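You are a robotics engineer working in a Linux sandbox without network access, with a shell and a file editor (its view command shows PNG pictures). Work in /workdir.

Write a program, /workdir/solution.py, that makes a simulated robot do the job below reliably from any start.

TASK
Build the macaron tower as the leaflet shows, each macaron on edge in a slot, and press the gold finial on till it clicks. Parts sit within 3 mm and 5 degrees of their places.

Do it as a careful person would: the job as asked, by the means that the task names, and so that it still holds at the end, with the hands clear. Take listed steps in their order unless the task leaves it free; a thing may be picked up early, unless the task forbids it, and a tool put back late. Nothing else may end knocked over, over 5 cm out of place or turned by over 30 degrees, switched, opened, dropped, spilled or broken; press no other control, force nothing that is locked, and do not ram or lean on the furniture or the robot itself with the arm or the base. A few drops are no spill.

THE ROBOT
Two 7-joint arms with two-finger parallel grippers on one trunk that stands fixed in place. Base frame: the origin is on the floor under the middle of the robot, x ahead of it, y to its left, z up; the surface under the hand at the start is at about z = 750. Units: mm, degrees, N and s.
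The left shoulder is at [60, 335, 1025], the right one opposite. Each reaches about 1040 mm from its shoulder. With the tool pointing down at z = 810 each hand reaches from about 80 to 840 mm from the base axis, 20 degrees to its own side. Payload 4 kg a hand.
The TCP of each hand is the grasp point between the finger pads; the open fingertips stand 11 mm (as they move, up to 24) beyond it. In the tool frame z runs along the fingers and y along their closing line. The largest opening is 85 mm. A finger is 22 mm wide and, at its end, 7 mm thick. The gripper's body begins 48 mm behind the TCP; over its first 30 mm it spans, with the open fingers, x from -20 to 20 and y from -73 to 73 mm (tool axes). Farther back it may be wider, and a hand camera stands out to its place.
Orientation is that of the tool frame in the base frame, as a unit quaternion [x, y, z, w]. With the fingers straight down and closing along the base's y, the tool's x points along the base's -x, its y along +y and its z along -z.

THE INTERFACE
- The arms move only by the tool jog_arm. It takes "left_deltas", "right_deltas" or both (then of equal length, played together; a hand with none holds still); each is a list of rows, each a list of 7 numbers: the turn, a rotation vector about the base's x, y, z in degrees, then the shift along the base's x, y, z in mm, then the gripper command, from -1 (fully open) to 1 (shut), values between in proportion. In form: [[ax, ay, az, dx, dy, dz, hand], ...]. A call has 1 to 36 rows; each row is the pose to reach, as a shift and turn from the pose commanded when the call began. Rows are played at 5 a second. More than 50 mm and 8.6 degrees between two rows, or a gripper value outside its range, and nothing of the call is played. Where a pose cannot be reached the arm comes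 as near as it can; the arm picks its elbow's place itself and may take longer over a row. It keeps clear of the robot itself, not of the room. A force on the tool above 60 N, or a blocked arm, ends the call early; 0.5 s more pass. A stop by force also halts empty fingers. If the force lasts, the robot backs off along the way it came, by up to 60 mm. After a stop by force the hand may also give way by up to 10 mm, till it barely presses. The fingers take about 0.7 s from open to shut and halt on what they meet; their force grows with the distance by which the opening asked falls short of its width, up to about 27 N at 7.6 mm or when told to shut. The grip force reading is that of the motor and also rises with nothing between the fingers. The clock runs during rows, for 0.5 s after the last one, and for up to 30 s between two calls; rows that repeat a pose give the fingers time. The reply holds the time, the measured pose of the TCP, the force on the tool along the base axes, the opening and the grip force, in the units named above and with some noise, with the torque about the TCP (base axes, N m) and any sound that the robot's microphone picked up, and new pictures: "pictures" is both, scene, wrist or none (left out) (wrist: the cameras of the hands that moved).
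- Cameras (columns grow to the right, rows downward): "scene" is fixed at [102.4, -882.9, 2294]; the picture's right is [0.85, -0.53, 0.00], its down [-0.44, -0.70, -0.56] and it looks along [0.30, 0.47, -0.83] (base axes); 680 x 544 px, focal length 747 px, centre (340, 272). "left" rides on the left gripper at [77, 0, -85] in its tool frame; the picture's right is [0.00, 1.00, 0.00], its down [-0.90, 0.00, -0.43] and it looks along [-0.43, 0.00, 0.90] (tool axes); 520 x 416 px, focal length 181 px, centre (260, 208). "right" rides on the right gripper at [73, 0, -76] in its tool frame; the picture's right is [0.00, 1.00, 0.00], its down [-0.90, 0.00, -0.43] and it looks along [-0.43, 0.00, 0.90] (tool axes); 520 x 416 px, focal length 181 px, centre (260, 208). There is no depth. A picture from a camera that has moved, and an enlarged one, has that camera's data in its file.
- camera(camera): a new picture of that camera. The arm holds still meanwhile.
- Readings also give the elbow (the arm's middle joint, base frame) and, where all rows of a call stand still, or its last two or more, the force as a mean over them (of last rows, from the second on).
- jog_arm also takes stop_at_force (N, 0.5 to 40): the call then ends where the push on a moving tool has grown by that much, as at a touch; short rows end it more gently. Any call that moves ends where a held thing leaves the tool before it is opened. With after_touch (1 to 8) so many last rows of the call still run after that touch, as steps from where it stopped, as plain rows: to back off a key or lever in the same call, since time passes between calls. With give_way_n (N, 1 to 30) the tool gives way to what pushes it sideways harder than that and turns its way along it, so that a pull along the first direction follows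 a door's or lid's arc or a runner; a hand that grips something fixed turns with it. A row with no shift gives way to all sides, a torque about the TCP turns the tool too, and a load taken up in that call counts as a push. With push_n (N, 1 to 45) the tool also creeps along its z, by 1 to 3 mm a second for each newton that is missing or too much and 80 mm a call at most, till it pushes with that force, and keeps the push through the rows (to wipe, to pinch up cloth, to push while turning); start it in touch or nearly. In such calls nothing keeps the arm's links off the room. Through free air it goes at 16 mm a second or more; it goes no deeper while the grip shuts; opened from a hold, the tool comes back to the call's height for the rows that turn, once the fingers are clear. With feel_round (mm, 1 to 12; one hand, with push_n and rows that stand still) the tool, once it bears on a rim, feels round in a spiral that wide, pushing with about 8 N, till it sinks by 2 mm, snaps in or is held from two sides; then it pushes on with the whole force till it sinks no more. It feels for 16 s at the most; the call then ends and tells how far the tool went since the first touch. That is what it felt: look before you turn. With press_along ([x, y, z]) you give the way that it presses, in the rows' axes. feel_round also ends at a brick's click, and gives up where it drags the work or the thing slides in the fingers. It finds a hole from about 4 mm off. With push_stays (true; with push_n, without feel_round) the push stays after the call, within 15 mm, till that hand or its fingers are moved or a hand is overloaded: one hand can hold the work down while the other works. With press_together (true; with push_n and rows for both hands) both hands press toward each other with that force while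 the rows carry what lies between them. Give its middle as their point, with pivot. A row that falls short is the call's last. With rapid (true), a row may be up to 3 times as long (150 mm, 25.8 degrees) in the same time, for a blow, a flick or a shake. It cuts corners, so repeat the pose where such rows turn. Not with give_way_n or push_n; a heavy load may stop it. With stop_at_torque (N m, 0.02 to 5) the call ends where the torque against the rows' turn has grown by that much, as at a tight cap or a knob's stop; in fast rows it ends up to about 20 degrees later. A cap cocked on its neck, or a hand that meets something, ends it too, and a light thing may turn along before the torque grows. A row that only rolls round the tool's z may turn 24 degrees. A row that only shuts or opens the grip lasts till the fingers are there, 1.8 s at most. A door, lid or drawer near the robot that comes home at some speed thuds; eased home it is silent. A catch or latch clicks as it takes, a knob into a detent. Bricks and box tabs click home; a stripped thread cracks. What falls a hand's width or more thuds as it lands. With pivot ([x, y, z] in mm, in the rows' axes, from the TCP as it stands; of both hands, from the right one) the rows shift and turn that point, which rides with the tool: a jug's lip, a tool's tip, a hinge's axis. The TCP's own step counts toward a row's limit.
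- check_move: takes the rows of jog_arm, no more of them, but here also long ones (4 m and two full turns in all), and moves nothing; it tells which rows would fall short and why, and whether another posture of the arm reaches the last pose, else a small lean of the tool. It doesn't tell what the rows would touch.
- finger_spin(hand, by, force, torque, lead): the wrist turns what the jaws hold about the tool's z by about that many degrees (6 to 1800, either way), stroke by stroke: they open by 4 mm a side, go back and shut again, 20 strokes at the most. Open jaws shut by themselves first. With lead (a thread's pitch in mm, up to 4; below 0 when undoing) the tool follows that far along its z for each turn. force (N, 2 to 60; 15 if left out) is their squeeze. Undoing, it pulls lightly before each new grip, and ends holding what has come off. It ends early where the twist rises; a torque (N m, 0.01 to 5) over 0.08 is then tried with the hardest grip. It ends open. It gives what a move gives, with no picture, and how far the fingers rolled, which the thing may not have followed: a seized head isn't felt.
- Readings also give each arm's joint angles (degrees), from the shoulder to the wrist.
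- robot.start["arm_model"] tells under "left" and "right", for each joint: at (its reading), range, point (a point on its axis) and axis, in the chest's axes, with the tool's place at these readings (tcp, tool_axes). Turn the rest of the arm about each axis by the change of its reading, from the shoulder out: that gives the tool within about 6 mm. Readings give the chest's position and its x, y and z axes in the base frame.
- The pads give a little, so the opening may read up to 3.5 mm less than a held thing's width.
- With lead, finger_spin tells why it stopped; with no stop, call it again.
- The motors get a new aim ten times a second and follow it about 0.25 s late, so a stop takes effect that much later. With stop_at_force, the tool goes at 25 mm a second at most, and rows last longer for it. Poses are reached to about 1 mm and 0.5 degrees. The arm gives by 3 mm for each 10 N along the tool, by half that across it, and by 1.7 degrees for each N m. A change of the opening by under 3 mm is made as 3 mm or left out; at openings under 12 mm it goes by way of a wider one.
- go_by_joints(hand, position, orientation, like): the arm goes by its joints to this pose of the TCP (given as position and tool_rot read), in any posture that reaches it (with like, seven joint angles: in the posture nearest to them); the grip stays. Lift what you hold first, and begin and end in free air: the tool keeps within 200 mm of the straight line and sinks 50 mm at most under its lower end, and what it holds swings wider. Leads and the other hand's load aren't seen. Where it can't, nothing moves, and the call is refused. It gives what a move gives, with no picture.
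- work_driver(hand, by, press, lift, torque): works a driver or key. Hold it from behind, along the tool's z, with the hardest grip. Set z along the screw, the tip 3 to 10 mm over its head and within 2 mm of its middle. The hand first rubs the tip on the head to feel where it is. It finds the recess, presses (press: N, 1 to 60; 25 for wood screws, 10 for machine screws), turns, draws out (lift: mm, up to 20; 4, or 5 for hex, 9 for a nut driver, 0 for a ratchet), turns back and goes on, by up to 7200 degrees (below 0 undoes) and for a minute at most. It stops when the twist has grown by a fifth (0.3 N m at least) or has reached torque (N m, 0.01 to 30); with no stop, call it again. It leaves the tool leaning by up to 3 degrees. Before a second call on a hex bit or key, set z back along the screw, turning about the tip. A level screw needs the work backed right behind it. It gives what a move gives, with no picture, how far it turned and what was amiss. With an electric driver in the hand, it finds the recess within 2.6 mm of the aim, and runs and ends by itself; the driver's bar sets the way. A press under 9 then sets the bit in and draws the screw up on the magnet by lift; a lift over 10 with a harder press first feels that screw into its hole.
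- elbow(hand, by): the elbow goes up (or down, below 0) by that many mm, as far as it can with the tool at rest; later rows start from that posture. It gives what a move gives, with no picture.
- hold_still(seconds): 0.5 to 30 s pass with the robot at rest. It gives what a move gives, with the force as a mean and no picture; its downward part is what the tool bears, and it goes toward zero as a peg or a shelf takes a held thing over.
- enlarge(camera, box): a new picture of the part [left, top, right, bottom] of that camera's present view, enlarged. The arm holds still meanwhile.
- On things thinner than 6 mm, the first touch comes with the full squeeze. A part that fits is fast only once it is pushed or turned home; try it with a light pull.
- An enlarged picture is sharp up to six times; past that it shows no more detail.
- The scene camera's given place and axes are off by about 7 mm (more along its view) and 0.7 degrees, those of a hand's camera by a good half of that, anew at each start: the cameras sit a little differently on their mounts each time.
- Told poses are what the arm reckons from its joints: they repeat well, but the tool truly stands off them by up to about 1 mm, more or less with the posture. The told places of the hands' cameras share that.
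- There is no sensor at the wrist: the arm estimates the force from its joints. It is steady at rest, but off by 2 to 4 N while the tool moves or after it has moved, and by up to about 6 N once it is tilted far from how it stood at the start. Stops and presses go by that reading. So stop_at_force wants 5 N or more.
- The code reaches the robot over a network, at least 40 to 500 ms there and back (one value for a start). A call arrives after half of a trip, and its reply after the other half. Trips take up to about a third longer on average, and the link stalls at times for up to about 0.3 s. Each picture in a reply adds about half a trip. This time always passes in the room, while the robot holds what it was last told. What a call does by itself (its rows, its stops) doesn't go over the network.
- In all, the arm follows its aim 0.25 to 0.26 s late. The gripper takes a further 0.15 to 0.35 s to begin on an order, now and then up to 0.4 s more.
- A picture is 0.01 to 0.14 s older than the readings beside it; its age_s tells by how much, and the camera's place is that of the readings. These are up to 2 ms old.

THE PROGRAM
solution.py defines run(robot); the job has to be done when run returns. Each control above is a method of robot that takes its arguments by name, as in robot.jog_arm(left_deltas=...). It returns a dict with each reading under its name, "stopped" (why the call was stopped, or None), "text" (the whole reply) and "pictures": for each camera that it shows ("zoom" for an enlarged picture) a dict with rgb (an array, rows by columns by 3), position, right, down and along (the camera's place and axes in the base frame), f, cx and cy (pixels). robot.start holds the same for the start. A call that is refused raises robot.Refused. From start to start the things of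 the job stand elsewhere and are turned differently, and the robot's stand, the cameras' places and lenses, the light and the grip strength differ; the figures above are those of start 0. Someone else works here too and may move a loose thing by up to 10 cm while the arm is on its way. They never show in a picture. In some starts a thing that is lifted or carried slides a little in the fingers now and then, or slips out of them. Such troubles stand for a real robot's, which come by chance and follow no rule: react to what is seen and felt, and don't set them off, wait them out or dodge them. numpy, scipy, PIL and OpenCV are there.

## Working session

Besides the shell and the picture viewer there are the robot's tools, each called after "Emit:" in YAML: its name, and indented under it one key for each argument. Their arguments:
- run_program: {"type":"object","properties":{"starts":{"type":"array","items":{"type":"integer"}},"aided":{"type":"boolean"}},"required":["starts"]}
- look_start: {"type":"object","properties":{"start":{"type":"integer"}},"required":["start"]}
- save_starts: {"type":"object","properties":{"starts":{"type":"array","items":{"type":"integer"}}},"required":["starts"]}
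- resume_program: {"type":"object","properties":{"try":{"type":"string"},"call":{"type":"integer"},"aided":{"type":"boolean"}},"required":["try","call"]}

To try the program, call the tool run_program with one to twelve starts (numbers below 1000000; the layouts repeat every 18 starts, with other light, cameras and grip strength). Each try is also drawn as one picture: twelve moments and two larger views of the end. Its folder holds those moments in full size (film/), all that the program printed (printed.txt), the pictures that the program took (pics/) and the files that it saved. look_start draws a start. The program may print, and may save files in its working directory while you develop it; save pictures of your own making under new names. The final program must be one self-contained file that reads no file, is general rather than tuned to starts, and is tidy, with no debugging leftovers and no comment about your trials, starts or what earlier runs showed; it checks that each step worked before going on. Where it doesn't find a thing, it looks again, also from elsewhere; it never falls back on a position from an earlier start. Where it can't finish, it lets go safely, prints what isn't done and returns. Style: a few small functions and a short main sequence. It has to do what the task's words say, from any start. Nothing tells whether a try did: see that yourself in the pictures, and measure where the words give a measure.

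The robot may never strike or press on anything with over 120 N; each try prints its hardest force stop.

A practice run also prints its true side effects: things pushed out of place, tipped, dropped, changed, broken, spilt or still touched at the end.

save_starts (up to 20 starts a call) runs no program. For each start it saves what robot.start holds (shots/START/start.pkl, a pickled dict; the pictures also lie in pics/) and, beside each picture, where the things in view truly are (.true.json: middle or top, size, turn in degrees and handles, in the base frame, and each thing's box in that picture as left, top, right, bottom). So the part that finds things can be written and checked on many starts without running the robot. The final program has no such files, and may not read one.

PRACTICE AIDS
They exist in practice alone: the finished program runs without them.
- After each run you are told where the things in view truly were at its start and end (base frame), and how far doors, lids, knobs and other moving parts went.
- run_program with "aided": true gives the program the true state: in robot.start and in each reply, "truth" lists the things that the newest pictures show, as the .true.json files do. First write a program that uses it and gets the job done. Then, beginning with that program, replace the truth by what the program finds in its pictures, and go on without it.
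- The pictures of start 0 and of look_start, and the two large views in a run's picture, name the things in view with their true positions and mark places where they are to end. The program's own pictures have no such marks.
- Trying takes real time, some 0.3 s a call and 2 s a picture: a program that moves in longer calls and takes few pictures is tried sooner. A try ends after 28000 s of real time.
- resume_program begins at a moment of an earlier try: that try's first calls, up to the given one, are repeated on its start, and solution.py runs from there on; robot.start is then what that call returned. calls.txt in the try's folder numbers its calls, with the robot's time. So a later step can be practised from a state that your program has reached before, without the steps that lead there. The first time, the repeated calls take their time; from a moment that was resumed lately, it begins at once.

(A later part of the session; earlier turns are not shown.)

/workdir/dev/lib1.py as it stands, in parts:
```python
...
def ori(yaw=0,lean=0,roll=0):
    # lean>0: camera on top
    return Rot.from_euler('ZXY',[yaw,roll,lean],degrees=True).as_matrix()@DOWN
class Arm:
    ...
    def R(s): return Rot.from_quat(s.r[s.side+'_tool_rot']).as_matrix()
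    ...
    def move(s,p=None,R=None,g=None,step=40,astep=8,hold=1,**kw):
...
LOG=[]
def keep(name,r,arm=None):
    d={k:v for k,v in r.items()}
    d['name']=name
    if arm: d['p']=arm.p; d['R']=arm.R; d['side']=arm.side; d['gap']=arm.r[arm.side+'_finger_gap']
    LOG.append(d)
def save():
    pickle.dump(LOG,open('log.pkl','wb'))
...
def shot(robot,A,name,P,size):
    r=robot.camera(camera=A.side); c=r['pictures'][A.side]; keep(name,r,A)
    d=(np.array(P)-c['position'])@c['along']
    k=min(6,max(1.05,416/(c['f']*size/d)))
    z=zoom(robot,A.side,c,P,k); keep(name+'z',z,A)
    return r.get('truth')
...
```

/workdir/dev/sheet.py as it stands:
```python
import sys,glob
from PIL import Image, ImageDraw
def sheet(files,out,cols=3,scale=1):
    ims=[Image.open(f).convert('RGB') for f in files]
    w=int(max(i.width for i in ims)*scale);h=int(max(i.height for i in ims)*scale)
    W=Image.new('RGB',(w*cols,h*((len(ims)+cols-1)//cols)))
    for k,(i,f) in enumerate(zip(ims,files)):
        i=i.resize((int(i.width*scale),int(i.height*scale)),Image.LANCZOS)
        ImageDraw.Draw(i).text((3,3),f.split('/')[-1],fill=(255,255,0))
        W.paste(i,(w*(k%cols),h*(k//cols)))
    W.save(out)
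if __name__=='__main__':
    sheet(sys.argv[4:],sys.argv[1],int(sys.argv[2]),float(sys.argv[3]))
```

Emit:
run_program:
  starts: [11]
  aided: true

```text
start 11: the program ran to its end; ended at 114 s after 106 calls; force stops 0; side effects: none; picture: runs/006_start11/film.png
truly, at the start (base frame, mm): tower base middle [696.0, 36.0, 773.0], turned -92.0 degrees; tower column middle [815.0, 423.0, 776.0], turned -82.0 degrees; large tier middle [857.0, 292.0, 768.0], turned -89.0 degrees; tower column middle [666.0, -437.0, 776.0], turned 85.0 degrees; small tier middle [867.0, -319.0, 768.0], turned 2.0 degrees; purple macaron middle [644.0, 343.0, 780.0], turned -10.0 degrees; purple macaron middle [653.0, -180.0, 780.0], turned 0.0 degrees; purple macaron middle [697.0, 216.0, 780.0], turned -10.0 degrees; purple macaron middle [727.0, -122.0, 780.0], turned 0.0 degrees; purple macaron middle [624.0, 229.0, 780.0], turned -10.0 degrees; teal macaron middle [727.0, -180.0, 780.0], turned 0.0 degrees; teal macaron middle [634.0, 286.0, 780.0], turned -10.0 degrees; teal macaron middle [717.0, 331.0, 780.0], turned -10.0 degrees; teal macaron middle [653.0, -238.0, 780.0], turned 0.0 degrees; white macaron middle [653.0, -122.0, 780.0], turned 0.0 degrees; white macaron middle [707.0, 273.0, 780.0], turned -10.0 degrees
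truly, at the end (base frame, mm): tower base middle [696.0, 37.0, 773.0], turned -92.0 degrees; large tier middle [857.0, 292.0, 768.0], turned -89.0 degrees; tower column middle [732.0, 62.0, 785.0], turned 104.0 degrees; small tier middle [867.0, -319.0, 768.0], turned 2.0 degrees; purple macaron middle [644.0, 343.0, 780.0], turned -10.0 degrees; purple macaron middle [626.0, 39.0, 784.0], turned -2.0 degrees; purple macaron middle [697.0, 216.0, 780.0], turned -10.0 degrees; purple macaron middle [672.0, -28.0, 784.0], turned 70.0 degrees; purple macaron middle [624.0, 229.0, 780.0], turned -10.0 degrees; teal macaron middle [727.0, -180.0, 780.0], turned 0.0 degrees; teal macaron middle [634.0, 286.0, 780.0], turned -10.0 degrees; teal macaron middle [717.0, 331.0, 780.0], turned -10.0 degrees; teal macaron middle [653.0, -238.0, 780.0], turned 0.0 degrees; white macaron middle [653.0, -122.0, 780.0], turned 0.0 degrees; white macaron middle [707.0, 273.0, 780.0], turned -10.0 degrees; white macaron middle [727.0, -238.0, 780.0], turned 0.0 degrees
55 -30 101 -61  67 145] None 
right -> [ 520 -100 1000] at [ 520.6 -101.6  999.4] [-90.   50.5   0.3] t 94.8 F [-1.6, 0.3, 1.1] gap 26.0 23.1 q [-42  63 -87  96  24  48  56] None 
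left -> [ 450  400 1050] at [ 449.4  400.4 1049.4] [90.3  0.4 -0.1] t 98.0 F [-1.8, -0.6, 1.8] gap 85.1 0.0 q [-18  13  -9  91   2  76  98] None 
right -> [695.2  36.7 900. ] at [695.2  37.6 900. ] [-149.9   15.1   -0.2] t 100.7 F [-1.2, 1.7, -0.7] gap 26.0 22.8 q [ 20  58 -30  46  29  66 -12] None 
right -> [695.2  36.7 860. ] at [695.   35.9 860.4] [-150.1   15.    -0.1] t 102.1 F [0.1, 0.4, 0.8] gap 26.0 22.9 q [ 20  60 -29  50  30  61 -14] None 
   TRUE tower column [697.0, 38.0, 841.0] 115.0 5 [813.0, 869.0] []
right -> [695.2  36.7 846. ] at [695.1  37.  845.7] [-150.    15.     0.3] t 104.2 F [-0.9, 0.7, -0.7] gap 26.0 22.3 q [ 20  61 -29  51  30  59 -14] None 
   TRUE tower column [697.0, 38.0, 827.0] 115.0 5 [799.0, 854.0] []
right -> [695.2  36.7 843. ] at [695.4  36.4 843.7] [-150.1   14.9   -0.2] t 105.4 F [-0.3, 1.0, 0.3] gap 26.0 22.9 q [ 20  61 -29  50  30  59 -14] None 
   TRUE tower column [698.0, 38.0, 824.0] 115.0 5 [797.0, 852.0] []
right -> [695.2  36.7 840. ] at [695.3  36.6 843.7] [-150.1   15.    -0.1] t 106.8 F [-1.1, -0.5, 5.2] gap 26.0 22.5 q [ 20  61 -29  50  30  59 -14] None 
   TRUE tower column [698.0, 38.0, 824.0] 115.0 5 [797.0, 852.0] []
right -> [695.2  36.7 837. ] at [697.   38.2 842.6] [-150.1   15.2    0.1] t 108.4 F [-0.9, 0.1, 11.0] gap 26.0 22.2 q [ 20  61 -28  50  30  58 -14] None 
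   TRUE tower column [699.0, 40.0, 824.0] 115.0 0 [797.0, 850.0] []
right -> [695.2  36.7 834. ] at [697.3  38.8 842. ] [-150.1   15.9    0.1] t 110.0 F [-0.9, 0.3, 0.0] gap 26.0 23.0 q [ 20  61 -28  52  30  57 -14] stopped in row 4 (right hand): the force on the tool changed by as much as was asked; the commanded pose now lies on the row's line, as far along as the tool got {'stopped in row 4 (right hand)': "the force on the tool changed by as much as was asked; the commanded pose now lies on the row's line, as far along as the tool got"}
   TRUE tower column [700.0, 40.0, 823.0] 115.0 2 [796.0, 850.0] []
right -> None at [697.4  38.8 842.1] [-150.1   15.9    0.1] t 112.0 F [-0.8, 0.4, -0.4] gap 44.8 0.0 q [ 20  61 -28  52  30  57 -14] None 
right -> [695.2  36.7 900. ] at [695.5  36.5 900. ] [-150.1   14.9   -0.1] t 113.2 F [-2.5, 0.6, 0.4] gap 44.8 0.1 q [ 20  58 -29  46  28  66 -12] None 
   TRUE tower column [732.0, 62.0, 785.0] 104.0 71 [763.0, 807.0] []
```

```bash
cd /workdir; cut -c1-250 runs/006_start11/printed.txt | head -72; Z=($(ls runs/006_start11/pics/*zoom.png)); echo ${#Z[@]}; python3 dev/sheet.py tmp/a.png 4 .8 ${Z[@]:0:8} ${Z[@]:11:1} ${Z[@]:12:1} ${Z[@]:23:5}  ${Z[@]:31:1}
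```

```text
left -> [ 400  480 1050] at [ 399.7  480.8 1049.8] [90.2  0.2  0.2] t 3.2 F [0.6, -0.4, 0.0] gap 85.1 0.0 q [-22   9   3  95  -1  76 115] None 
right -> [780 -60 960] at [779.6 -59.7 959.7] [ -4.9 -34.8  -0.3] t 6.2 F [-1.0, 1.6, 1.1] gap 85.1 0.2 q [ 11  54 -42  58  65  59 117] None 
right -> [ 689.8 -119.8  929.8] at [ 690.3 -120.1  929.7] [-92.7 -17.7   0.1] t 10.2 F [-0.2, 3.9, -0.7] gap 42.3 0.1 q [ 23  71 -31  11  46 109  62] None 
right -> [ 600. -180.  900.] at [ 600.  -179.9  900.5] [-180.     0.1    0.1] t 13.4 F [-0.4, 2.3, 1.0] gap 42.3 0.0 q [ -2  46 -34  73  26  69 -34] None 
right -> [ 652.3 -179.8  855. ] at [ 651.5 -179.5  854.8] [-180.     9.8   -0.1] t 14.7 F [-0.9, 0.4, -1.7] gap 42.3 0.0 q [  0  48 -30  77  32  54 -37] None 
right -> None at [ 651.6 -179.8  855.3] [-180.     9.8   -0.1] t 15.8 F [-1.1, 0.3, -1.6] gap 42.3 0.1 q [  0  48 -30  77  32  54 -37] None 
right -> None at [ 651.6 -179.8  855.2] [-180.     9.8   -0.1] t 16.9 F [-1.1, 0.3, -1.5] gap 42.3 0.1 q [  0  48 -30  77  32  54 -37] None 
right -> None at [ 651.6 -179.8  855.2] [-180.     9.8   -0.1] t 18.0 F [-1.1, 0.3, -1.7] gap 42.3 0.0 q [  0  48 -30  77  32  54 -37] None 
right -> [ 652.3 -179.8  801. ] at [ 652.5 -180.4  800.5] [-180.    10.4   -0.1] t 21.3 F [0.3, 1.6, -0.6] gap 42.3 0.1 q [  1  52 -27  80  34  46 -40] None 
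right -> None at [ 652.8 -180.1  801.3] [-180.    10.4   -0.1] t 23.3 F [0.5, 1.5, 0.4] gap 26.0 2.7 q [  1  52 -27  80  34  46 -40] None 
   TRUE purple macaron [653.0, -180.0, 780.0] 0.0 90 [760.0, 800.0] []
right -> [ 652.3 -179.8  870. ] at [ 652.4 -179.7  869.2] [-180.1   10.4   -0.1] t 25.2 F [-0.8, 1.2, -2.2] gap 26.0 2.6 q [ -1  47 -31  77  32  54 -37] None 
   TRUE purple macaron [653.0, -179.0, 848.0] 0.0 90 [828.0, 868.0] []
right -> [625.2  39.1 854. ] at [625.5  38.7 854.4] [-181.6   10.1    0.3] t 28.4 F [-0.3, 1.8, -0.3] gap 26.0 3.0 q [ 25  57 -27  57  32  65 -54] None 
right -> [625.2  39.1 829. ] at [625.2  39.1 829.1] [-182.1    9.8   -0.2] t 30.4 F [-0.9, 0.7, -0.1] gap 26.0 3.5 q [ 25  58 -26  58  32  62 -54] None 
   TRUE purple macaron [625.0, 39.0, 808.0] -2.0 90 [788.0, 828.0] []
right -> [625.2  39.1 814. ] at [625.8  39.3 813.2] [-182.1    9.8   -0.2] t 32.8 F [-0.9, 2.1, -0.2] gap 26.0 2.7 q [ 25  59 -25  59  32  60 -55] None 
   TRUE purple macaron [625.0, 40.0, 792.0] -2.0 90 [772.0, 812.0] []
right -> [625.2  39.1 809. ] at [624.2  39.3 810. ] [-182.2   10.1    0.3] t 34.1 F [-0.4, 3.4, -0.4] gap 25.5 2.6 q [ 26  59 -25  60  33  60 -56] None 
   TRUE purple macaron [624.0, 39.0, 789.0] -2.0 90 [769.0, 809.0] []
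right -> [625.2  39.1 806. ] at [625.4  39.4 805.3] [-182.2   10.1    0.3] t 35.5 F [-1.8, 1.9, 0.9] gap 26.0 3.1 q [ 26  60 -25  59  33  59 -56] None 
   TRUE purple macaron [626.0, 39.0, 784.0] -2.0 90 [764.0, 804.0] []
right -> [625.2  39.1 804. ] at [625.3  38.8 805.3] [-181.6   10.1   -0.4] t 36.7 F [-0.7, 0.5, 2.9] gap 26.0 3.2 q [ 25  59 -25  60  33  58 -55] None 
   TRUE purple macaron [625.0, 39.0, 784.0] -2.0 90 [764.0, 804.0] []
right -> [625.2  39.1 802. ] at [625.3  39.7 804.9] [-181.9    9.9   -0.2] t 38.7 F [-3.1, -0.7, 7.6] gap 25.2 21.9 q [ 25  60 -25  60  32  59 -55] None 
   TRUE purple macaron [625.0, 40.0, 784.0] -2.0 90 [764.0, 804.0] []
right -> None at [625.2  39.7 805.1] [-181.8    9.8   -0.2] t 41.2 F [-1.4, 1.8, -0.6] gap 40.0 0.0 q [ 25  60 -25  59  32  59 -55] None 
right -> [625.2  39.1 874. ] at [625.   38.4 869.9] [-182.3   10.2    0.1] t 42.8 F [-0.6, 2.2, 1.4] gap 40.0 0.1 q [ 26  55 -25  56  30  66 -53] None 
   TRUE purple macaron [626.0, 39.0, 784.0] -2.0 90 [764.0, 804.0] []
right -> [ 726.3 -121.8  855. ] at [ 726.8 -121.6  854.8] [-180.     9.9    0.2] t 45.0 F [0.2, 0.2, -2.6] gap 43.1 0.1 q [  9  59 -28  51  30  66 -33] None 
right -> None at [ 726.8 -121.4  854.9] [-180.     9.9    0.2] t 46.1 F [0.3, 0.4, -2.6] gap 43.1 0.1 q [  9  59 -28  51  30  66 -33] None 
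right -> None at [ 726.8 -121.4  854.8] [-180.     9.9    0.2] t 47.2 F [0.2, 0.3, -2.6] gap 43.1 0.0 q [  9  59 -28  51  30  66 -33] None 
right -> None at [ 726.8 -121.4  854.8] [-180.     9.9    0.2] t 48.3 F [0.3, 0.3, -2.6] gap 43.1 0.1 q [  9  59 -28  51  30  66 -33] None 
right -> [ 726.3 -121.8  801. ] at [ 725.8 -121.8  800.9] [-180.1   10.2   -0.1] t 51.6 F [-0.5, 0.9, -1.2] gap 43.1 0.1 q [  9  62 -26  55  31  59 -35] None 
right -> None at [ 725.9 -121.7  801.5] [-180.1   10.2   -0.2] t 53.8 F [-0.6, 1.0, -0.9] gap 24.9 23.0 q [  9  62 -26  55  31  59 -35] None 
   TRUE purple macaron [727.0, -122.0, 780.0] 0.0 90 [760.0, 800.0] []
right -> [ 726.3 -121.8  870. ] at [ 726.  -122.2  869.9] [-180.1   10.2   -0.2] t 55.8 F [-1.1, 0.8, -2.3] gap 24.9 23.0 q [  8  58 -29  51  31  67 -33] None 
   TRUE purple macaron [727.0, -122.0, 848.0] 0.0 90 [828.0, 868.0] []
right -> [671.3 -29.1 854. ] at [671.8 -28.9 853.9] [-109.8   10.1    0.1] t 58.7 F [-0.6, 0.7, -0.6] gap 24.9 22.6 q [  7  63 -47  53  37  69  28] None 
right -> [671.3 -29.1 829. ] at [671.  -29.4 829. ] [-109.8    9.7   -0. ] t 60.0 F [-1.3, 1.9, -0.7] gap 24.9 22.7 q [  7  64 -46  54  37  67  28] None 
   TRUE purple macaron [671.0, -29.0, 807.0] 70.0 90 [787.0, 828.0] []
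right -> [671.3 -29.1 814. ] at [671.4 -28.7 813.5] [-110.3   10.1    0.2] t 62.3 F [-1.1, 1.8, 0.7] gap 24.9 22.9 q [  7  65 -45  55  38  64  27] None 
   TRUE purple macaron [672.0, -28.0, 792.0] 70.0 90 [772.0, 812.0] []
right -> [671.3 -29.1 809. ] at [671.2 -29.1 809.4] [-109.9    9.9   -0.2] t 63.7 F [0.5, 2.2, 0.0] gap 24.9 23.0 q [  7  66 -45  55  38  64  28] None 
   TRUE purple macaron [672.0, -28.0, 788.0] 70.0 90 [768.0, 808.0] []
right -> [671.3 -29.1 806. ] at [671.2 -29.1 805.6] [-109.9    9.9   -0.2] t 65.1 F [-0.2, 2.2, -0.2] gap 24.9 22.8 q [  7  66 -45  55  38  64  28] None 
   TRUE purple macaron [672.0, -28.0, 784.0] 70.0 90 [764.0, 804.0] []
right -> [671.3 -29.1 804. ] at [671.5 -29.  805.4] [-109.9    9.9   -0.2] t 66.3 F [-0.9, 1.3, 1.1] gap 24.9 23.1 q [  7  66 -45  55  38  64  28] None 
   TRUE purple macaron [672.0, -28.0, 784.0] 70.0 90 [764.0, 804.0] []
right -> [671.3 -29.1 802. ] at [671.6 -28.7 805.4] [-110.    10.4    0.4] t 67.7 F [-2.4, -0.5, 5.6] gap 24.9 23.0 q [  6  66 -45  56  38  63  27] None 
   TRUE purple macaron [672.0, -28.0, 784.0] 70.0 89 [764.0, 804.0] []
right -> None at [671.6 -28.7 805.5] [-110.    10.1    0.5] t 70.1 F [-0.3, 0.7, -0.6] gap 40.0 0.1 q [  6  66 -45  56  38  63  27] None 
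right -> [671.3 -29.1 874. ] at [670.5 -29.3 870.2] [-110.     9.9   -0.2] t 71.7 F [-2.4, 1.8, -1.2] gap 40.0 0.1 q [  7  62 -46  51  35  71  29] None 
   TRUE purple macaron [672.0, -28.0, 784.0] 70.0 90 [764.0, 804.0] []
right -> [ 665.4 -436.8  906. ] at [ 665.9 -437.3  905.2] [-180.1   10.1   -0.1] t 75.2 F [-1.7, 1.4, -1.5] gap 50.1 0.0 q [-28  45 -33  73  26  58  -6] None 
right -> [ 665.4 -436.8  836. ] at [ 666.  -436.5  835.9] [-180.    10.1    0. ] t 76.5 F [-0.8, 0.4, -0.7] gap 50.1 0.0 q [-26  50 -30  78  28  49  -8] None 
right -> [ 665.4 -436.8  796. ] at [ 664.9 -437.   796.3] [-180.    10.1    0. ] t 79.2 F [0.3, -0.9, 0.4] gap 50.1 0.1 q [-26  53 -28  80  29  44 -10] None 
right -> None at [ 664.6 -436.9  795.9] [-180.     9.9    0.2] t 81.2 F [-0.3, 1.2, -1.3] gap 26.0 22.0 q [-25  53 -27  79  29  45 -10] None 
right -> [ 665.4 -436.8  906. ] at [ 665.7 -436.6  906.5] [-180.     9.9    0.2] t 83.2 F [0.3, 2.2, -0.7] gap 26.0 22.4 q [-27  45 -32  73  25  59  -6] None 
   TRUE tower column [667.0, -437.0, 887.0] 85.0 0 [860.0, 913.0] []
right -> [ 520 -100 1000] at [519.7 -99.4 999.9] [-180.2    9.6   -0.1] t 86.4 F [-1.3, 1.1, -0.6] gap 26.0 22.9 q [  7  28 -35  84  24  66 -46] None 
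left -> [ 520  200 1000] at [ 520.1  199.2 1000. ] [90.  19.8 -0.3] t 89.0 F [-1.8, -0.3, 0.9] gap 85.1 0.0 q [ -3  24 -10  88 -17  67  92] None 
left -> [520 120 960] at [520.6 120.4 960.7] [90.  79.8 -0.1] t 91.4 F [-2.1, -4.2, -0.3] gap 85.1 0.1 q [-31  55 -30 101 -61  67 145] None 
right -> [ 520 -100 1000] at [ 520.6 -101.6  999.4] [-90.   50.5   0.3] t 94.8 F [-1.6, 0.3, 1.1] gap 26.0 23.1 q [-42  63 -87  96  24  48  56] None 
left -> [ 450  400 1050] at [ 449.4  400.4 1049.4] [90.3  0.4 -0.1] t 98.0 F [-1.8, -0.6, 1.8] gap 85.1 0.0 q [-18  13  -9  91   2  76  98] None 
right -> [695.2  36.7 900. ] at [695.2  37.6 900. ] [-149.9   15.1   -0.2] t 100.7 F [-1.2, 1.7, -0.7] gap 26.0 22.8 q [ 20  58 -30  46  29  66 -12] None 
right -> [695.2  36.7 860. ] at [695.   35.9 860.4] [-150.1   15.    -0.1] t 102.1 F [0.1, 0.4, 0.8] gap 26.0 22.9 q [ 20  60 -29  50  30  61 -14] None 
   TRUE tower column [697.0, 38.0, 841.0] 115.0 5 [813.0, 869.0] []
right -> [695.2  36.7 846. ] at [695.1  37.  845.7] [-150.    15.     0.3] t 104.2 F [-0.9, 0.7, -0.7] gap 26.0 22.3 q [ 20  61 -29  51  30  59 -14] None 
   TRUE tower column [697.0, 38.0, 827.0] 115.0 5 [799.0, 854.0] []
right -> [695.2  36.7 843. ] at [695.4  36.4 843.7] [-150.1   14.9   -0.2] t 105.4 F [-0.3, 1.0, 0.3] gap 26.0 22.9 q [ 20  61 -29  50  30  59 -14] None 
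   TRUE tower column [698.0, 38.0, 824.0] 115.0 5 [797.0, 852.0] []
34
```

View /workdir/tmp/a.png

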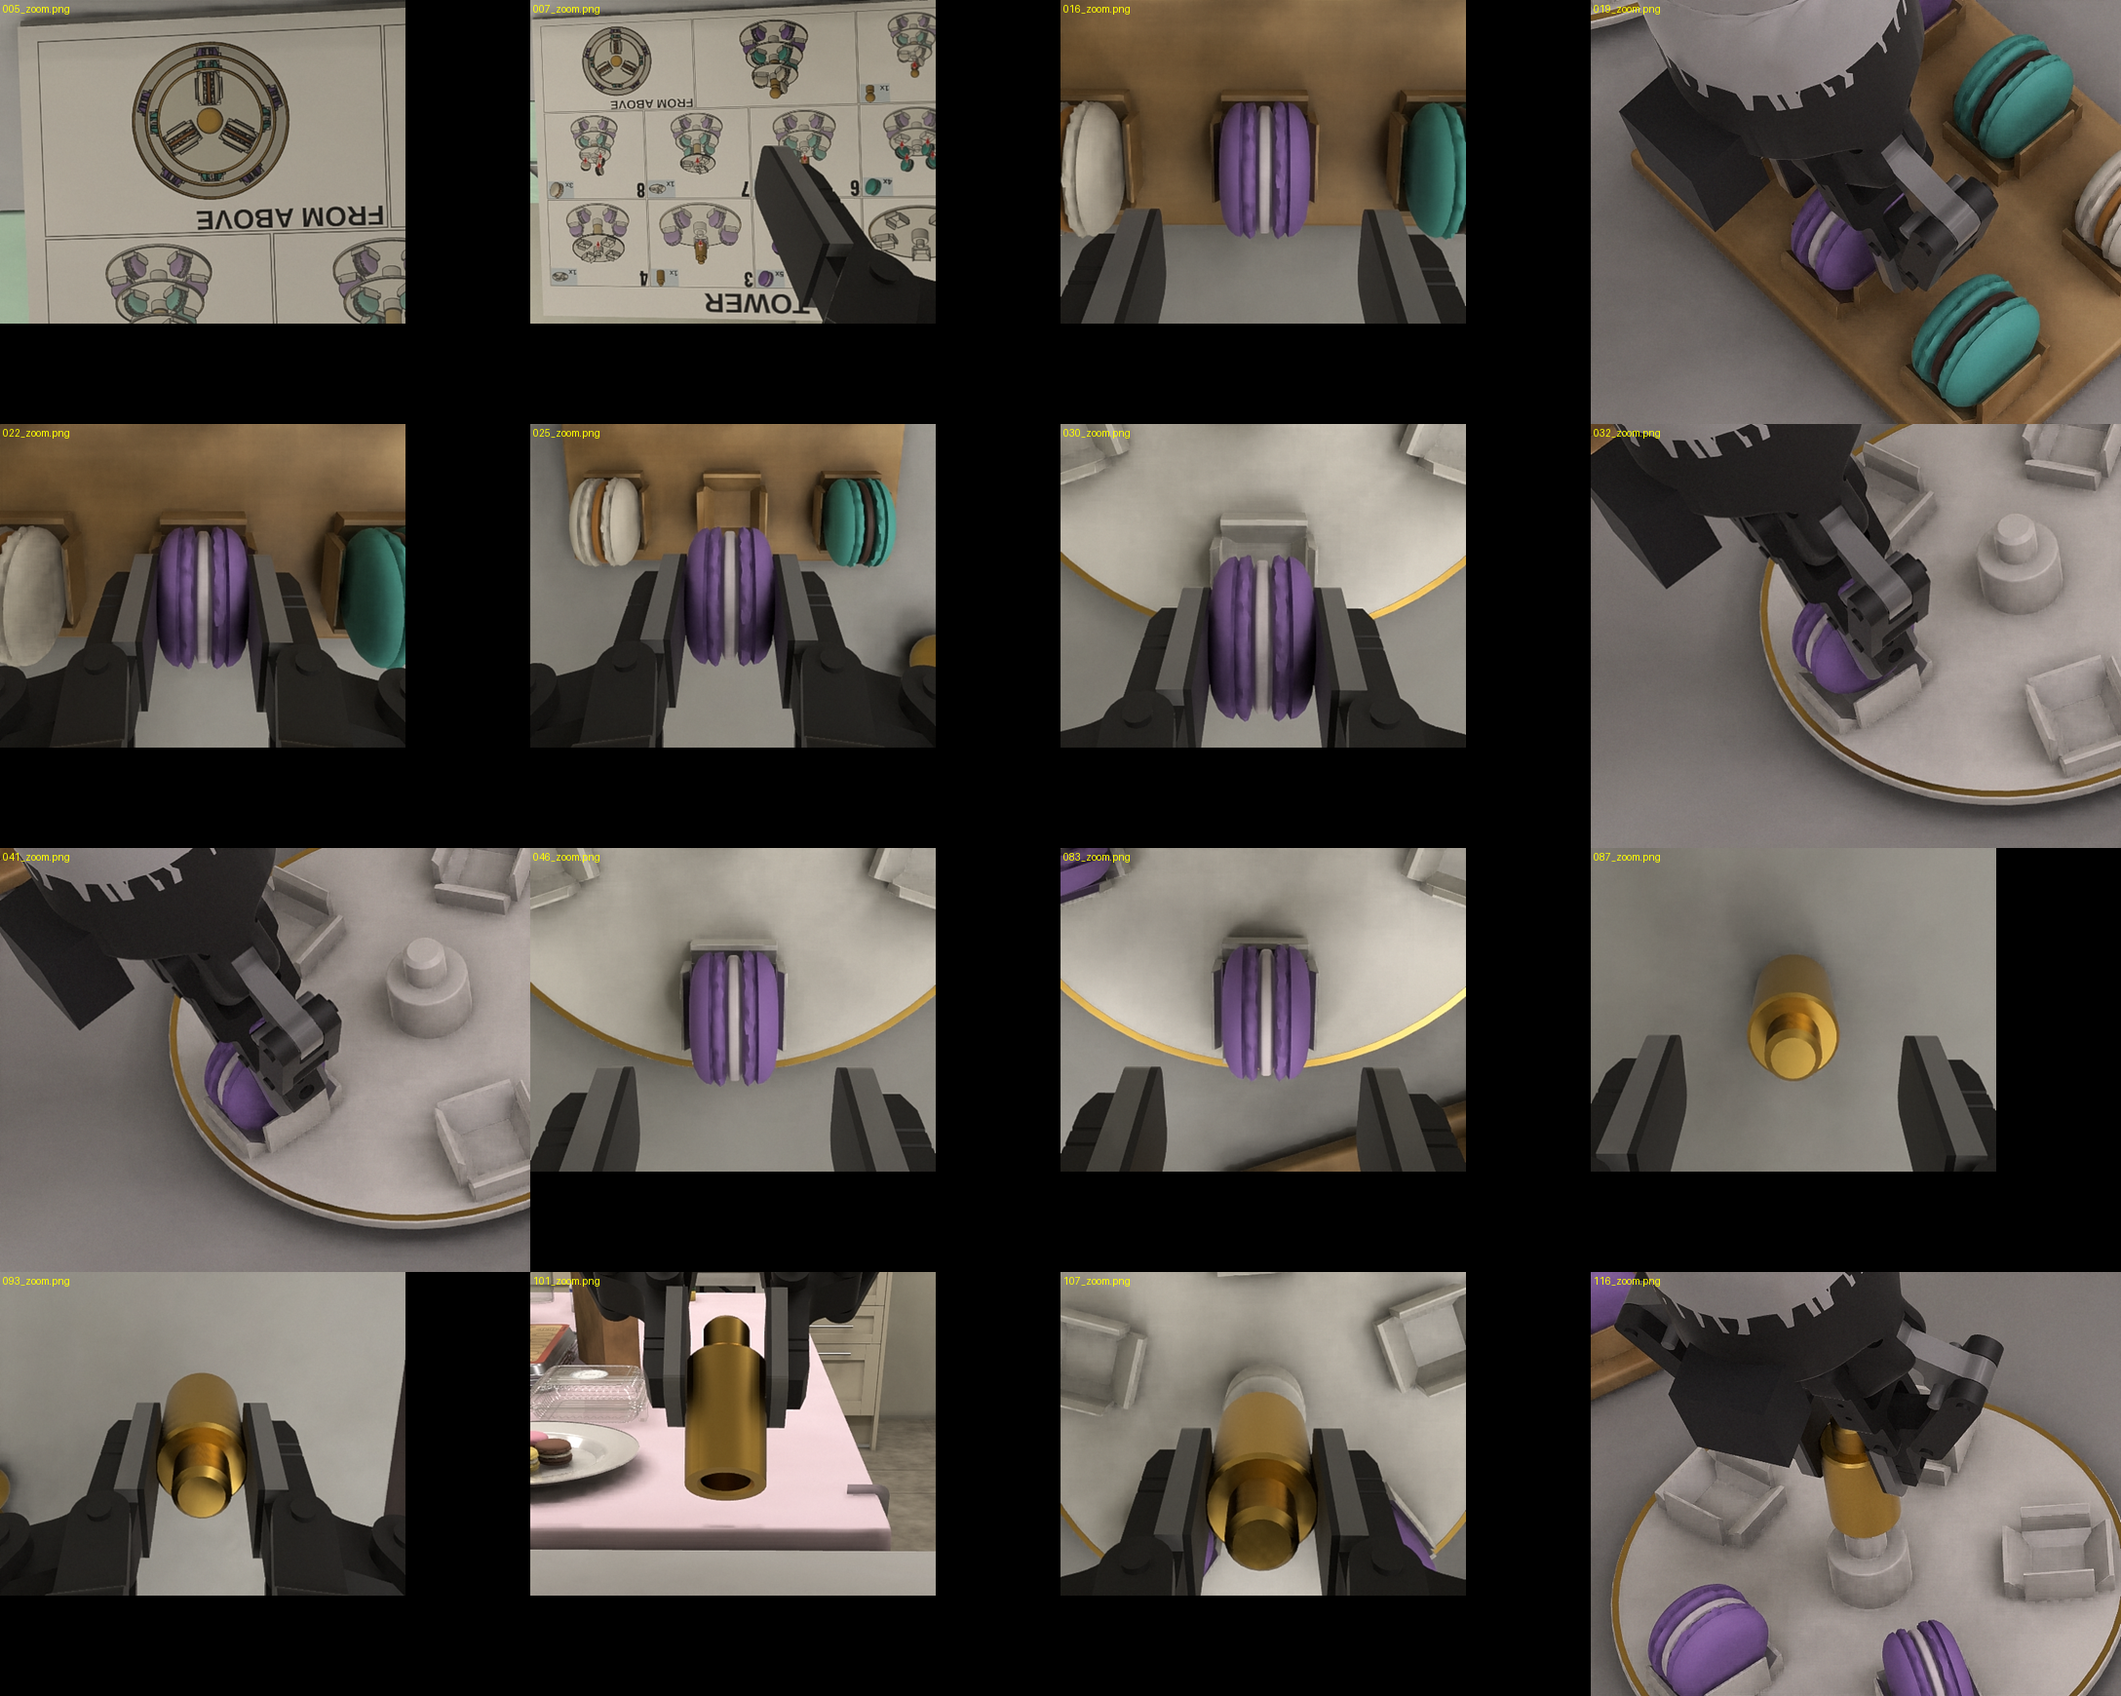

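```bash
cd /workdir; df -h . | tail -1; cat dev/lib1.py > solution.py; cat >> solution.py <<'EOF'
import json
def run(robot):
    L=Arm(robot,'left'); R=Arm(robot,'right')
    tt={}
    def note(r):
        for t in r.get('truth',[]): tt[t['name'],tuple(t['centre'])]=t
    note(robot.start)
    B=np.array([t for t in tt.values() if t['name']=='tower base'][0]['centre']); B[2]=764
    R.move([400,-450,1050],ori(-90))
    for A in (L,R):
        s=A.sg
        for x,y in ((480,480),(480,200),(720,200),(720,480)):
            A.move([x,s*y,1000],ori(s*90,0,s*(20 if x>600 else 0)))
            r=robot.camera(camera=A.side); note(r); keep('survey',r,A)
        sh=np.array([60,s*335]); az=np.degrees(np.arctan2(*(B[:2]-sh)[::-1]))
        for dy,lean,dist in ((180,40,260),(180,15,210),(90,0,210),(270,0,210),(30,-20,210)):
            O=ori(az+s*dy,lean)
            if dy in(90,270): O=Rot.from_euler('z',az,degrees=True).as_matrix()@Rot.from_euler('y',-20,degrees=True).as_matrix()@ori(s*dy)
            A.move(B-O@(np.array([77,0,-85])+np.array([-0.3,0,0.95])*dist),O)
            shot(robot,A,'calib',B,240)
        A.move([400,s*450,1050],ori(s*150))
    for d in LOG: d.pop('truth',None)
    LOG.append({'name':'truth','truth':list(tt.values())})
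    save()
EOF
```

```text
/dev/vda        252G  1.6G   80G   2% /
```

Emit:
run_program:
  starts: [0,1,3,4,7,8,9,13,14,16,23,35]
  aided: true

```text
start 0: the program ran to its end; ended at 98 s after 53 calls; force stops 0; side effects: none; picture: runs/007_start0/film.png
truly, at the start (base frame, mm): tower base middle [640.0, -13.0, 773.0], turned -80.0 degrees; tower column middle [435.0, 233.0, 776.0], turned -134.0 degrees; large tier middle [768.0, 252.0, 768.0], turned -90.0 degrees; tower column middle [521.0, -397.0, 776.0], turned -154.0 degrees; small tier middle [753.0, -338.0, 768.0], turned -76.0 degrees; purple macaron middle [559.0, 274.0, 780.0], turned 3.0 degrees; purple macaron middle [483.0, -258.0, 780.0], turned 11.0 degrees; purple macaron middle [639.0, 162.0, 780.0], turned 3.0 degrees; purple macaron middle [545.0, -187.0, 780.0], turned 11.0 degrees; purple macaron middle [565.0, 158.0, 780.0], turned 3.0 degrees; teal macaron middle [556.0, -244.0, 780.0], turned 11.0 degrees; teal macaron middle [562.0, 216.0, 780.0], turned 3.0 degrees; teal macaron middle [633.0, 278.0, 780.0], turned 3.0 degrees; teal macaron middle [494.0, -315.0, 780.0], turned 11.0 degrees; white macaron middle [473.0, -201.0, 780.0], turned 11.0 degrees; white macaron middle [636.0, 220.0, 780.0], turned 3.0 degrees
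truly, at the end (base frame, mm): tower base middle [640.0, -13.0, 773.0], turned -80.0 degrees; tower column middle [435.0, 233.0, 776.0], turned -134.0 degrees; large tier middle [768.0, 252.0, 768.0], turned -90.0 degrees; tower column middle [521.0, -397.0, 776.0], turned -154.0 degrees; small tier middle [753.0, -338.0, 768.0], turned -76.0 degrees; purple macaron middle [559.0, 274.0, 780.0], turned 3.0 degrees; purple macaron middle [483.0, -258.0, 780.0], turned 11.0 degrees; purple macaron middle [639.0, 162.0, 780.0], turned 3.0 degrees; purple macaron middle [545.0, -187.0, 780.0], turned 11.0 degrees; purple macaron middle [565.0, 158.0, 780.0], turned 3.0 degrees; teal macaron middle [556.0, -244.0, 780.0], turned 11.0 degrees; teal macaron middle [562.0, 216.0, 780.0], turned 3.0 degrees; teal macaron middle [633.0, 278.0, 780.0], turned 3.0 degrees; teal macaron middle [494.0, -315.0, 780.0], turned 11.0 degrees; white macaron middle [473.0, -201.0, 780.0], turned 11.0 degrees; white macaron middle [636.0, 220.0, 780.0], turned 3.0 degrees
 7.5 870.8] [149.1   0.   -0.3] t 31.8 F [1.4, 0.0, -0.2] gap 85.2 0.0 q [ 41  54  26  56 -22  74  12] None 
left -> [599.2  -4.9 871.6] at [599.   -5.1 872.4] [239.   -0.1  20.3] t 35.3 F [-1.2, 0.9, 0.6] gap 85.2 0.0 q [ 56  46  44  86 -47  44 -56] None 
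left -> [606.5  -8.8 874.4] at [606.9  -8.4 874.9] [118.9 -10.   10. ] t 40.6 F [-0.4, 0.0, 0.1] gap 85.2 0.1 q [ 32  73  19  11 -21 110  33] None 
left -> [614.  -12.6 876.4] at [613.5 -12.7 876. ] [ -1.1 -19.8  -0. ] t 45.0 F [-0.5, -0.2, 0.2] gap 85.2 0.0 q [ 42  44   8  77   8  44 140] None 
left -> [ 400  450 1050] at [ 399.7  449.6 1050.1] [149.9  -0.1   0.3] t 51.2 F [-0.3, 1.2, -0.8] gap 85.2 0.1 q [25 10 54 99 -8 76 60] None 
right -> [ 480 -480 1000] at [ 480.3 -479.7  999.6] [-90.    0.   -0.2] t 52.9 F [-1.6, 1.2, -0.8] gap 85.2 0.0 q [-56  32 -58  88  28  76  84] None 
right -> [ 480 -200 1000] at [ 479.5 -199.9 1000.2] [-89.7  -0.2   0.3] t 56.0 F [-1.2, 0.9, -0.3] gap 85.2 0.0 q [-18  30 -56  89  26  74  49] None 
right -> [ 720 -200 1000] at [ 646.8 -200.4  999.9] [-90.3   0.1 -13.6] t 58.7 F [-1.2, 0.6, -0.7] gap 85.2 0.0 q [  6  63 -44  16  35 118  70] None 
right -> [ 720 -480 1000] at [ 654.1 -235.9  999.4] [-89.8   0.  -13.8] t 61.5 F [0.1, 0.4, 0.9] gap 85.2 0.1 q [  7  61  -4  16   1 117  81] None 
right -> [549.6 -63.2 888.7] at [549.7 -62.9 888.3] [-151.    40.2   -0.3] t 65.7 F [-1.9, -2.2, -1.0] gap 85.2 0.1 q [ 12  30 -21 121 -42 -14  46] None 
right -> [602.3 -33.9 871. ] at [602.1 -34.  871.3] [-150.8   14.9    0.3] t 69.2 F [0.0, 0.1, -0.5] gap 85.2 0.1 q [ 45  43  28  83 -28  45  22] None 
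right -> [612.6 -44.2 871.6] at [613.  -43.9 871.9] [-61.   -0.1  19.6] t 73.9 F [-0.5, -1.9, -2.4] gap 85.2 0.1 q [29 39  4 87 -6 34 97] None 
right -> [606.  -31.8 871.7] at [605.7 -32.1 871.6] [-151.3    0.3   -0.1] t 78.5 F [-0.5, 0.9, -0.8] gap 85.2 0.1 q [ 41  52  29  60 -24  72  14] None 
right -> [599.  -19.8 871.6] at [599.1 -19.4 871.8] [-240.9   -0.2  -20.1] t 82.2 F [-0.3, -0.3, -1.7] gap 85.2 0.2 q [ 56  45  46  89 -49  44 -54] None 
right -> [606.5 -16.  874.1] at [606.5 -16.8 873.2] [-120.6  -10.3   -9.9] t 87.6 F [-2.0, 0.5, 0.0] gap 85.2 0.0 q [ 32  68  22  25 -22 103  37] None 
right -> [614.  -12.6 876.4] at [614.3 -12.1 877.6] [ -1.1 -19.7  -0. ] t 91.9 F [-2.3, -0.4, -1.8] gap 85.2 0.0 q [ 40  43   9  79   8  42 139] None 
right -> [ 400 -450 1050] at [ 399.5 -450.  1049.3] [-150.     0.1   -0.4] t 98.0 F [-2.3, 0.3, -0.8] gap 85.2 0.1 q [24 10 53 99 -8 76 60] None

start 1: the program ran to its end; ended at 72 s after 52 calls; force stops 0; side effects: none; picture: runs/007_start1/film.png
truly, at the start (base frame, mm): tower base middle [510.0, -61.0, 773.0], turned -98.0 degrees; tower column middle [471.0, 127.0, 776.0], turned -66.0 degrees; large tier middle [834.0, 288.0, 768.0], turned 123.0 degrees; tower column middle [409.0, -442.0, 776.0], turned 105.0 degrees; small tier middle [745.0, -240.0, 768.0], turned 100.0 degrees; purple macaron middle [551.0, 210.0, 780.0], turned 9.0 degrees; purple macaron middle [481.0, -307.0, 780.0], turned 20.0 degrees; purple macaron middle [641.0, 107.0, 780.0], turned 9.0 degrees; purple macaron middle [531.0, -227.0, 780.0], turned 20.0 degrees; purple macaron middle [568.0, 95.0, 780.0], turned 9.0 degrees; teal macaron middle [550.0, -281.0, 780.0], turned 20.0 degrees; teal macaron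 middle [560.0, 153.0, 780.0], turned 9.0 degrees; teal macaron middle [624.0, 221.0, 780.0], turned 9.0 degrees; teal macaron middle [501.0, -361.0, 780.0], turned 20.0 degrees; white macaron middle [461.0, -252.0, 780.0], turned 20.0 degrees; white macaron middle [633.0, 164.0, 780.0], turned 9.0 degrees
truly, at the end (base frame, mm): tower base middle [510.0, -61.0, 773.0], turned -98.0 degrees; tower column middle [471.0, 127.0, 776.0], turned -66.0 degrees; large tier middle [834.0, 288.0, 768.0], turned 123.0 degrees; tower column middle [409.0, -442.0, 776.0], turned 105.0 degrees; small tier middle [745.0, -240.0, 768.0], turned 100.0 degrees; purple macaron middle [551.0, 210.0, 780.0], turned 9.0 degrees; purple macaron middle [481.0, -307.0, 780.0], turned 20.0 degrees; purple macaron middle [641.0, 107.0, 780.0], turned 9.0 degrees; purple macaron middle [531.0, -227.0, 780.0], turned 20.0 degrees; purple macaron middle [568.0, 95.0, 780.0], turned 9.0 degrees; teal macaron middle [550.0, -281.0, 780.0], turned 20.0 degrees; teal macaron middle [560.0, 153.0, 780.0], turned 9.0 degrees; teal macaron middle [624.0, 221.0, 780.0], turned 9.0 degrees; teal macaron middle [501.0, -361.0, 780.0], turned 20.0 degrees; white macaron middle [461.0, -252.0, 780.0], turned 20.0 degrees; white macaron middle [633.0, 164.0, 780.0], turned 9.0 degrees
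2.9, 0.6] gap 85.3 0.1 q [ 48  32  14 102 -19  27 109] None 
left -> [480.8 -35.1 871.8] at [480.9 -35.3 871.6] [138.7  -0.1   0.1] t 24.8 F [0.3, -1.9, -0.8] gap 85.3 0.0 q [ 63  48  44  78 -34  68  25] None 
left -> [471.4 -45.6 871.6] at [471.  -45.6 871.5] [228.6  -0.1  20.2] t 28.0 F [0.9, -2.4, -0.5] gap 85.3 0.1 q [ 79  44  59 103 -62  45 -40] None 
left -> [477.8 -50.7 873.9] at [477.8 -50.9 873.7] [108.9  -9.8  10. ] t 32.0 F [-0.7, 0.4, 0.1] gap 85.3 0.0 q [ 54  56  34  56 -29  89  47] None 
left -> [484.5 -55.9 876.4] at [484.5 -55.9 877.2] [-11.6 -20.2  -0.2] t 35.9 F [-1.2, -1.8, 0.2] gap 85.3 0.1 q [ 58  36  14  95   6  34 140] None 
left -> [ 400  450 1050] at [ 399.8  450.8 1049.1] [150.    0.    0.1] t 41.1 F [0.9, -3.1, 1.4] gap 85.3 0.1 q [ 33  12  65  99 -12  76  64] None 
right -> [ 480 -480 1000] at [ 480.3 -479.4  999.5] [-90.1  -0.1  -0.1] t 42.5 F [1.2, -0.1, 0.2] gap 85.3 0.0 q [-56  33 -60  88  29  76  83] None 
right -> [ 480 -200 1000] at [ 479.6 -199.9 1000.4] [-89.7   0.2   0.1] t 44.8 F [0.9, 0.9, 0.2] gap 85.3 0.1 q [-20  31 -59  89  27  75  48] None 
right -> [ 720 -200 1000] at [ 647.3 -200.1  999.6] [-89.8   0.1 -13.9] t 46.8 F [2.4, 0.5, -0.1] gap 85.3 0.0 q [  7  63 -37  16  29 117  72] None 
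right -> [ 720 -480 1000] at [ 652.7 -225.5  999.7] [-90.    0.  -13.8] t 48.4 F [0.2, 0.7, 0.5] gap 85.3 0.1 q [  8  61  -4  16   1 117  80] None 
right -> [ 421.7 -114.8  888.7] at [ 421.5 -114.4  888.8] [-148.6   40.1   -0.1] t 52.7 F [0.9, 2.6, 1.3] gap 85.3 0.1 q [-16  32 -62 144 -50 -37  55] None 
right -> [473.1 -83.4 871. ] at [472.6 -83.1 870.8] [-148.6   15.     0. ] t 55.5 F [-2.1, 1.1, -0.6] gap 85.3 0.1 q [  -4   38  -52  110 -129  -40  135] None 
right -> [483.8 -93.3 871.6] at [480.7 -90.3 872. ] [-87.8   4.7  13.7] t 58.5 F [0.4, 0.6, 0.4] gap 85.3 0.2 q [ -11   78 -104  108  -91  -96  175] None 
right -> [469.3 -69.4 871.6] at [469.2 -69.6 871.3] [-238.9    0.   -20.1] t 63.5 F [0.5, 0.2, -0.1] gap 85.3 0.1 q [-13  70 -95 114 -91 -80  18] None 
right -> [476.6 -65.6 873.8] at [476.7 -65.7 874.2] [-118.5  -10.   -10.1] t 67.5 F [1.2, 0.8, -0.1] gap 85.3 0.0 q [   0   78  -96   74 -112 -106  164] None 
right -> [484.  -61.6 876.4] at [476.8 -65.  873.9] [-102.9  -11.2   -8.5] t 68.7 F [2.6, -1.1, -0.7] gap 85.3 0.1 q [   5   84 -105   73 -102 -117  175] None 
right -> [ 400 -450 1050] at [ 400.1 -450.2 1050.2] [-149.9   -0.1   -0. ] t 71.8 F [2.6, -0.2, 0.4] gap 85.3 0.1 q [ -66   58 -117   96 -127 -110  165] None

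start 3: the program ran to its end; ended at 89 s after 53 calls; force stops 0; side effects: none; picture: runs/007_start3/film.png
truly, at the start (base frame, mm): tower base middle [625.0, -61.0, 773.0], turned 93.0 degrees; tower column middle [508.0, 101.0, 776.0], turned 44.0 degrees; large tier middle [876.0, 292.0, 768.0], turned -11.0 degrees; tower column middle [502.0, -448.0, 776.0], turned -142.0 degrees; small tier middle [684.0, -271.0, 768.0], turned 75.0 degrees; purple macaron middle [598.0, 213.0, 780.0], turned -3.0 degrees; purple macaron middle [456.0, -290.0, 780.0], turned 4.0 degrees; purple macaron middle [667.0, 93.0, 780.0], turned -3.0 degrees; purple macaron middle [526.0, -227.0, 780.0], turned 4.0 degrees; purple macaron middle [593.0, 97.0, 780.0], turned -3.0 degrees; teal macaron middle [530.0, -285.0, 780.0], turned 4.0 degrees; teal macaron middle [595.0, 155.0, 780.0], turned -3.0 degrees; teal macaron middle [672.0, 209.0, 780.0], turned -3.0 degrees; teal macaron middle [461.0, -348.0, 780.0], turned 4.0 degrees; white macaron middle [452.0, -232.0, 780.0], turned 4.0 degrees; white macaron middle [669.0, 151.0, 780.0], turned -3.0 degrees
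truly, at the end (base frame, mm): tower base middle [625.0, -61.0, 773.0], turned 93.0 degrees; tower column middle [508.0, 101.0, 776.0], turned 44.0 degrees; large tier middle [876.0, 292.0, 768.0], turned -11.0 degrees; tower column middle [502.0, -448.0, 776.0], turned -142.0 degrees; small tier middle [684.0, -271.0, 768.0], turned 75.0 degrees; purple macaron middle [456.0, -290.0, 780.0], turned 4.0 degrees; purple macaron middle [667.0, 93.0, 780.0], turned -3.0 degrees; purple macaron middle [526.0, -227.0, 780.0], turned 4.0 degrees; purple macaron middle [593.0, 97.0, 780.0], turned -3.0 degrees; teal macaron middle [530.0, -285.0, 780.0], turned 4.0 degrees; teal macaron middle [672.0, 209.0, 780.0], turned -3.0 degrees; teal macaron middle [461.0, -348.0, 780.0], turned 4.0 degrees; white macaron middle [452.0, -232.0, 780.0], turned 4.0 degrees; white macaron middle [669.0, 151.0, 780.0], turned -3.0 degrees; white macaron middle [535.0, -342.0, 780.0], turned 4.0 degrees; tower finial middle [593.0, -481.0, 765.0], turned -7.0 degrees
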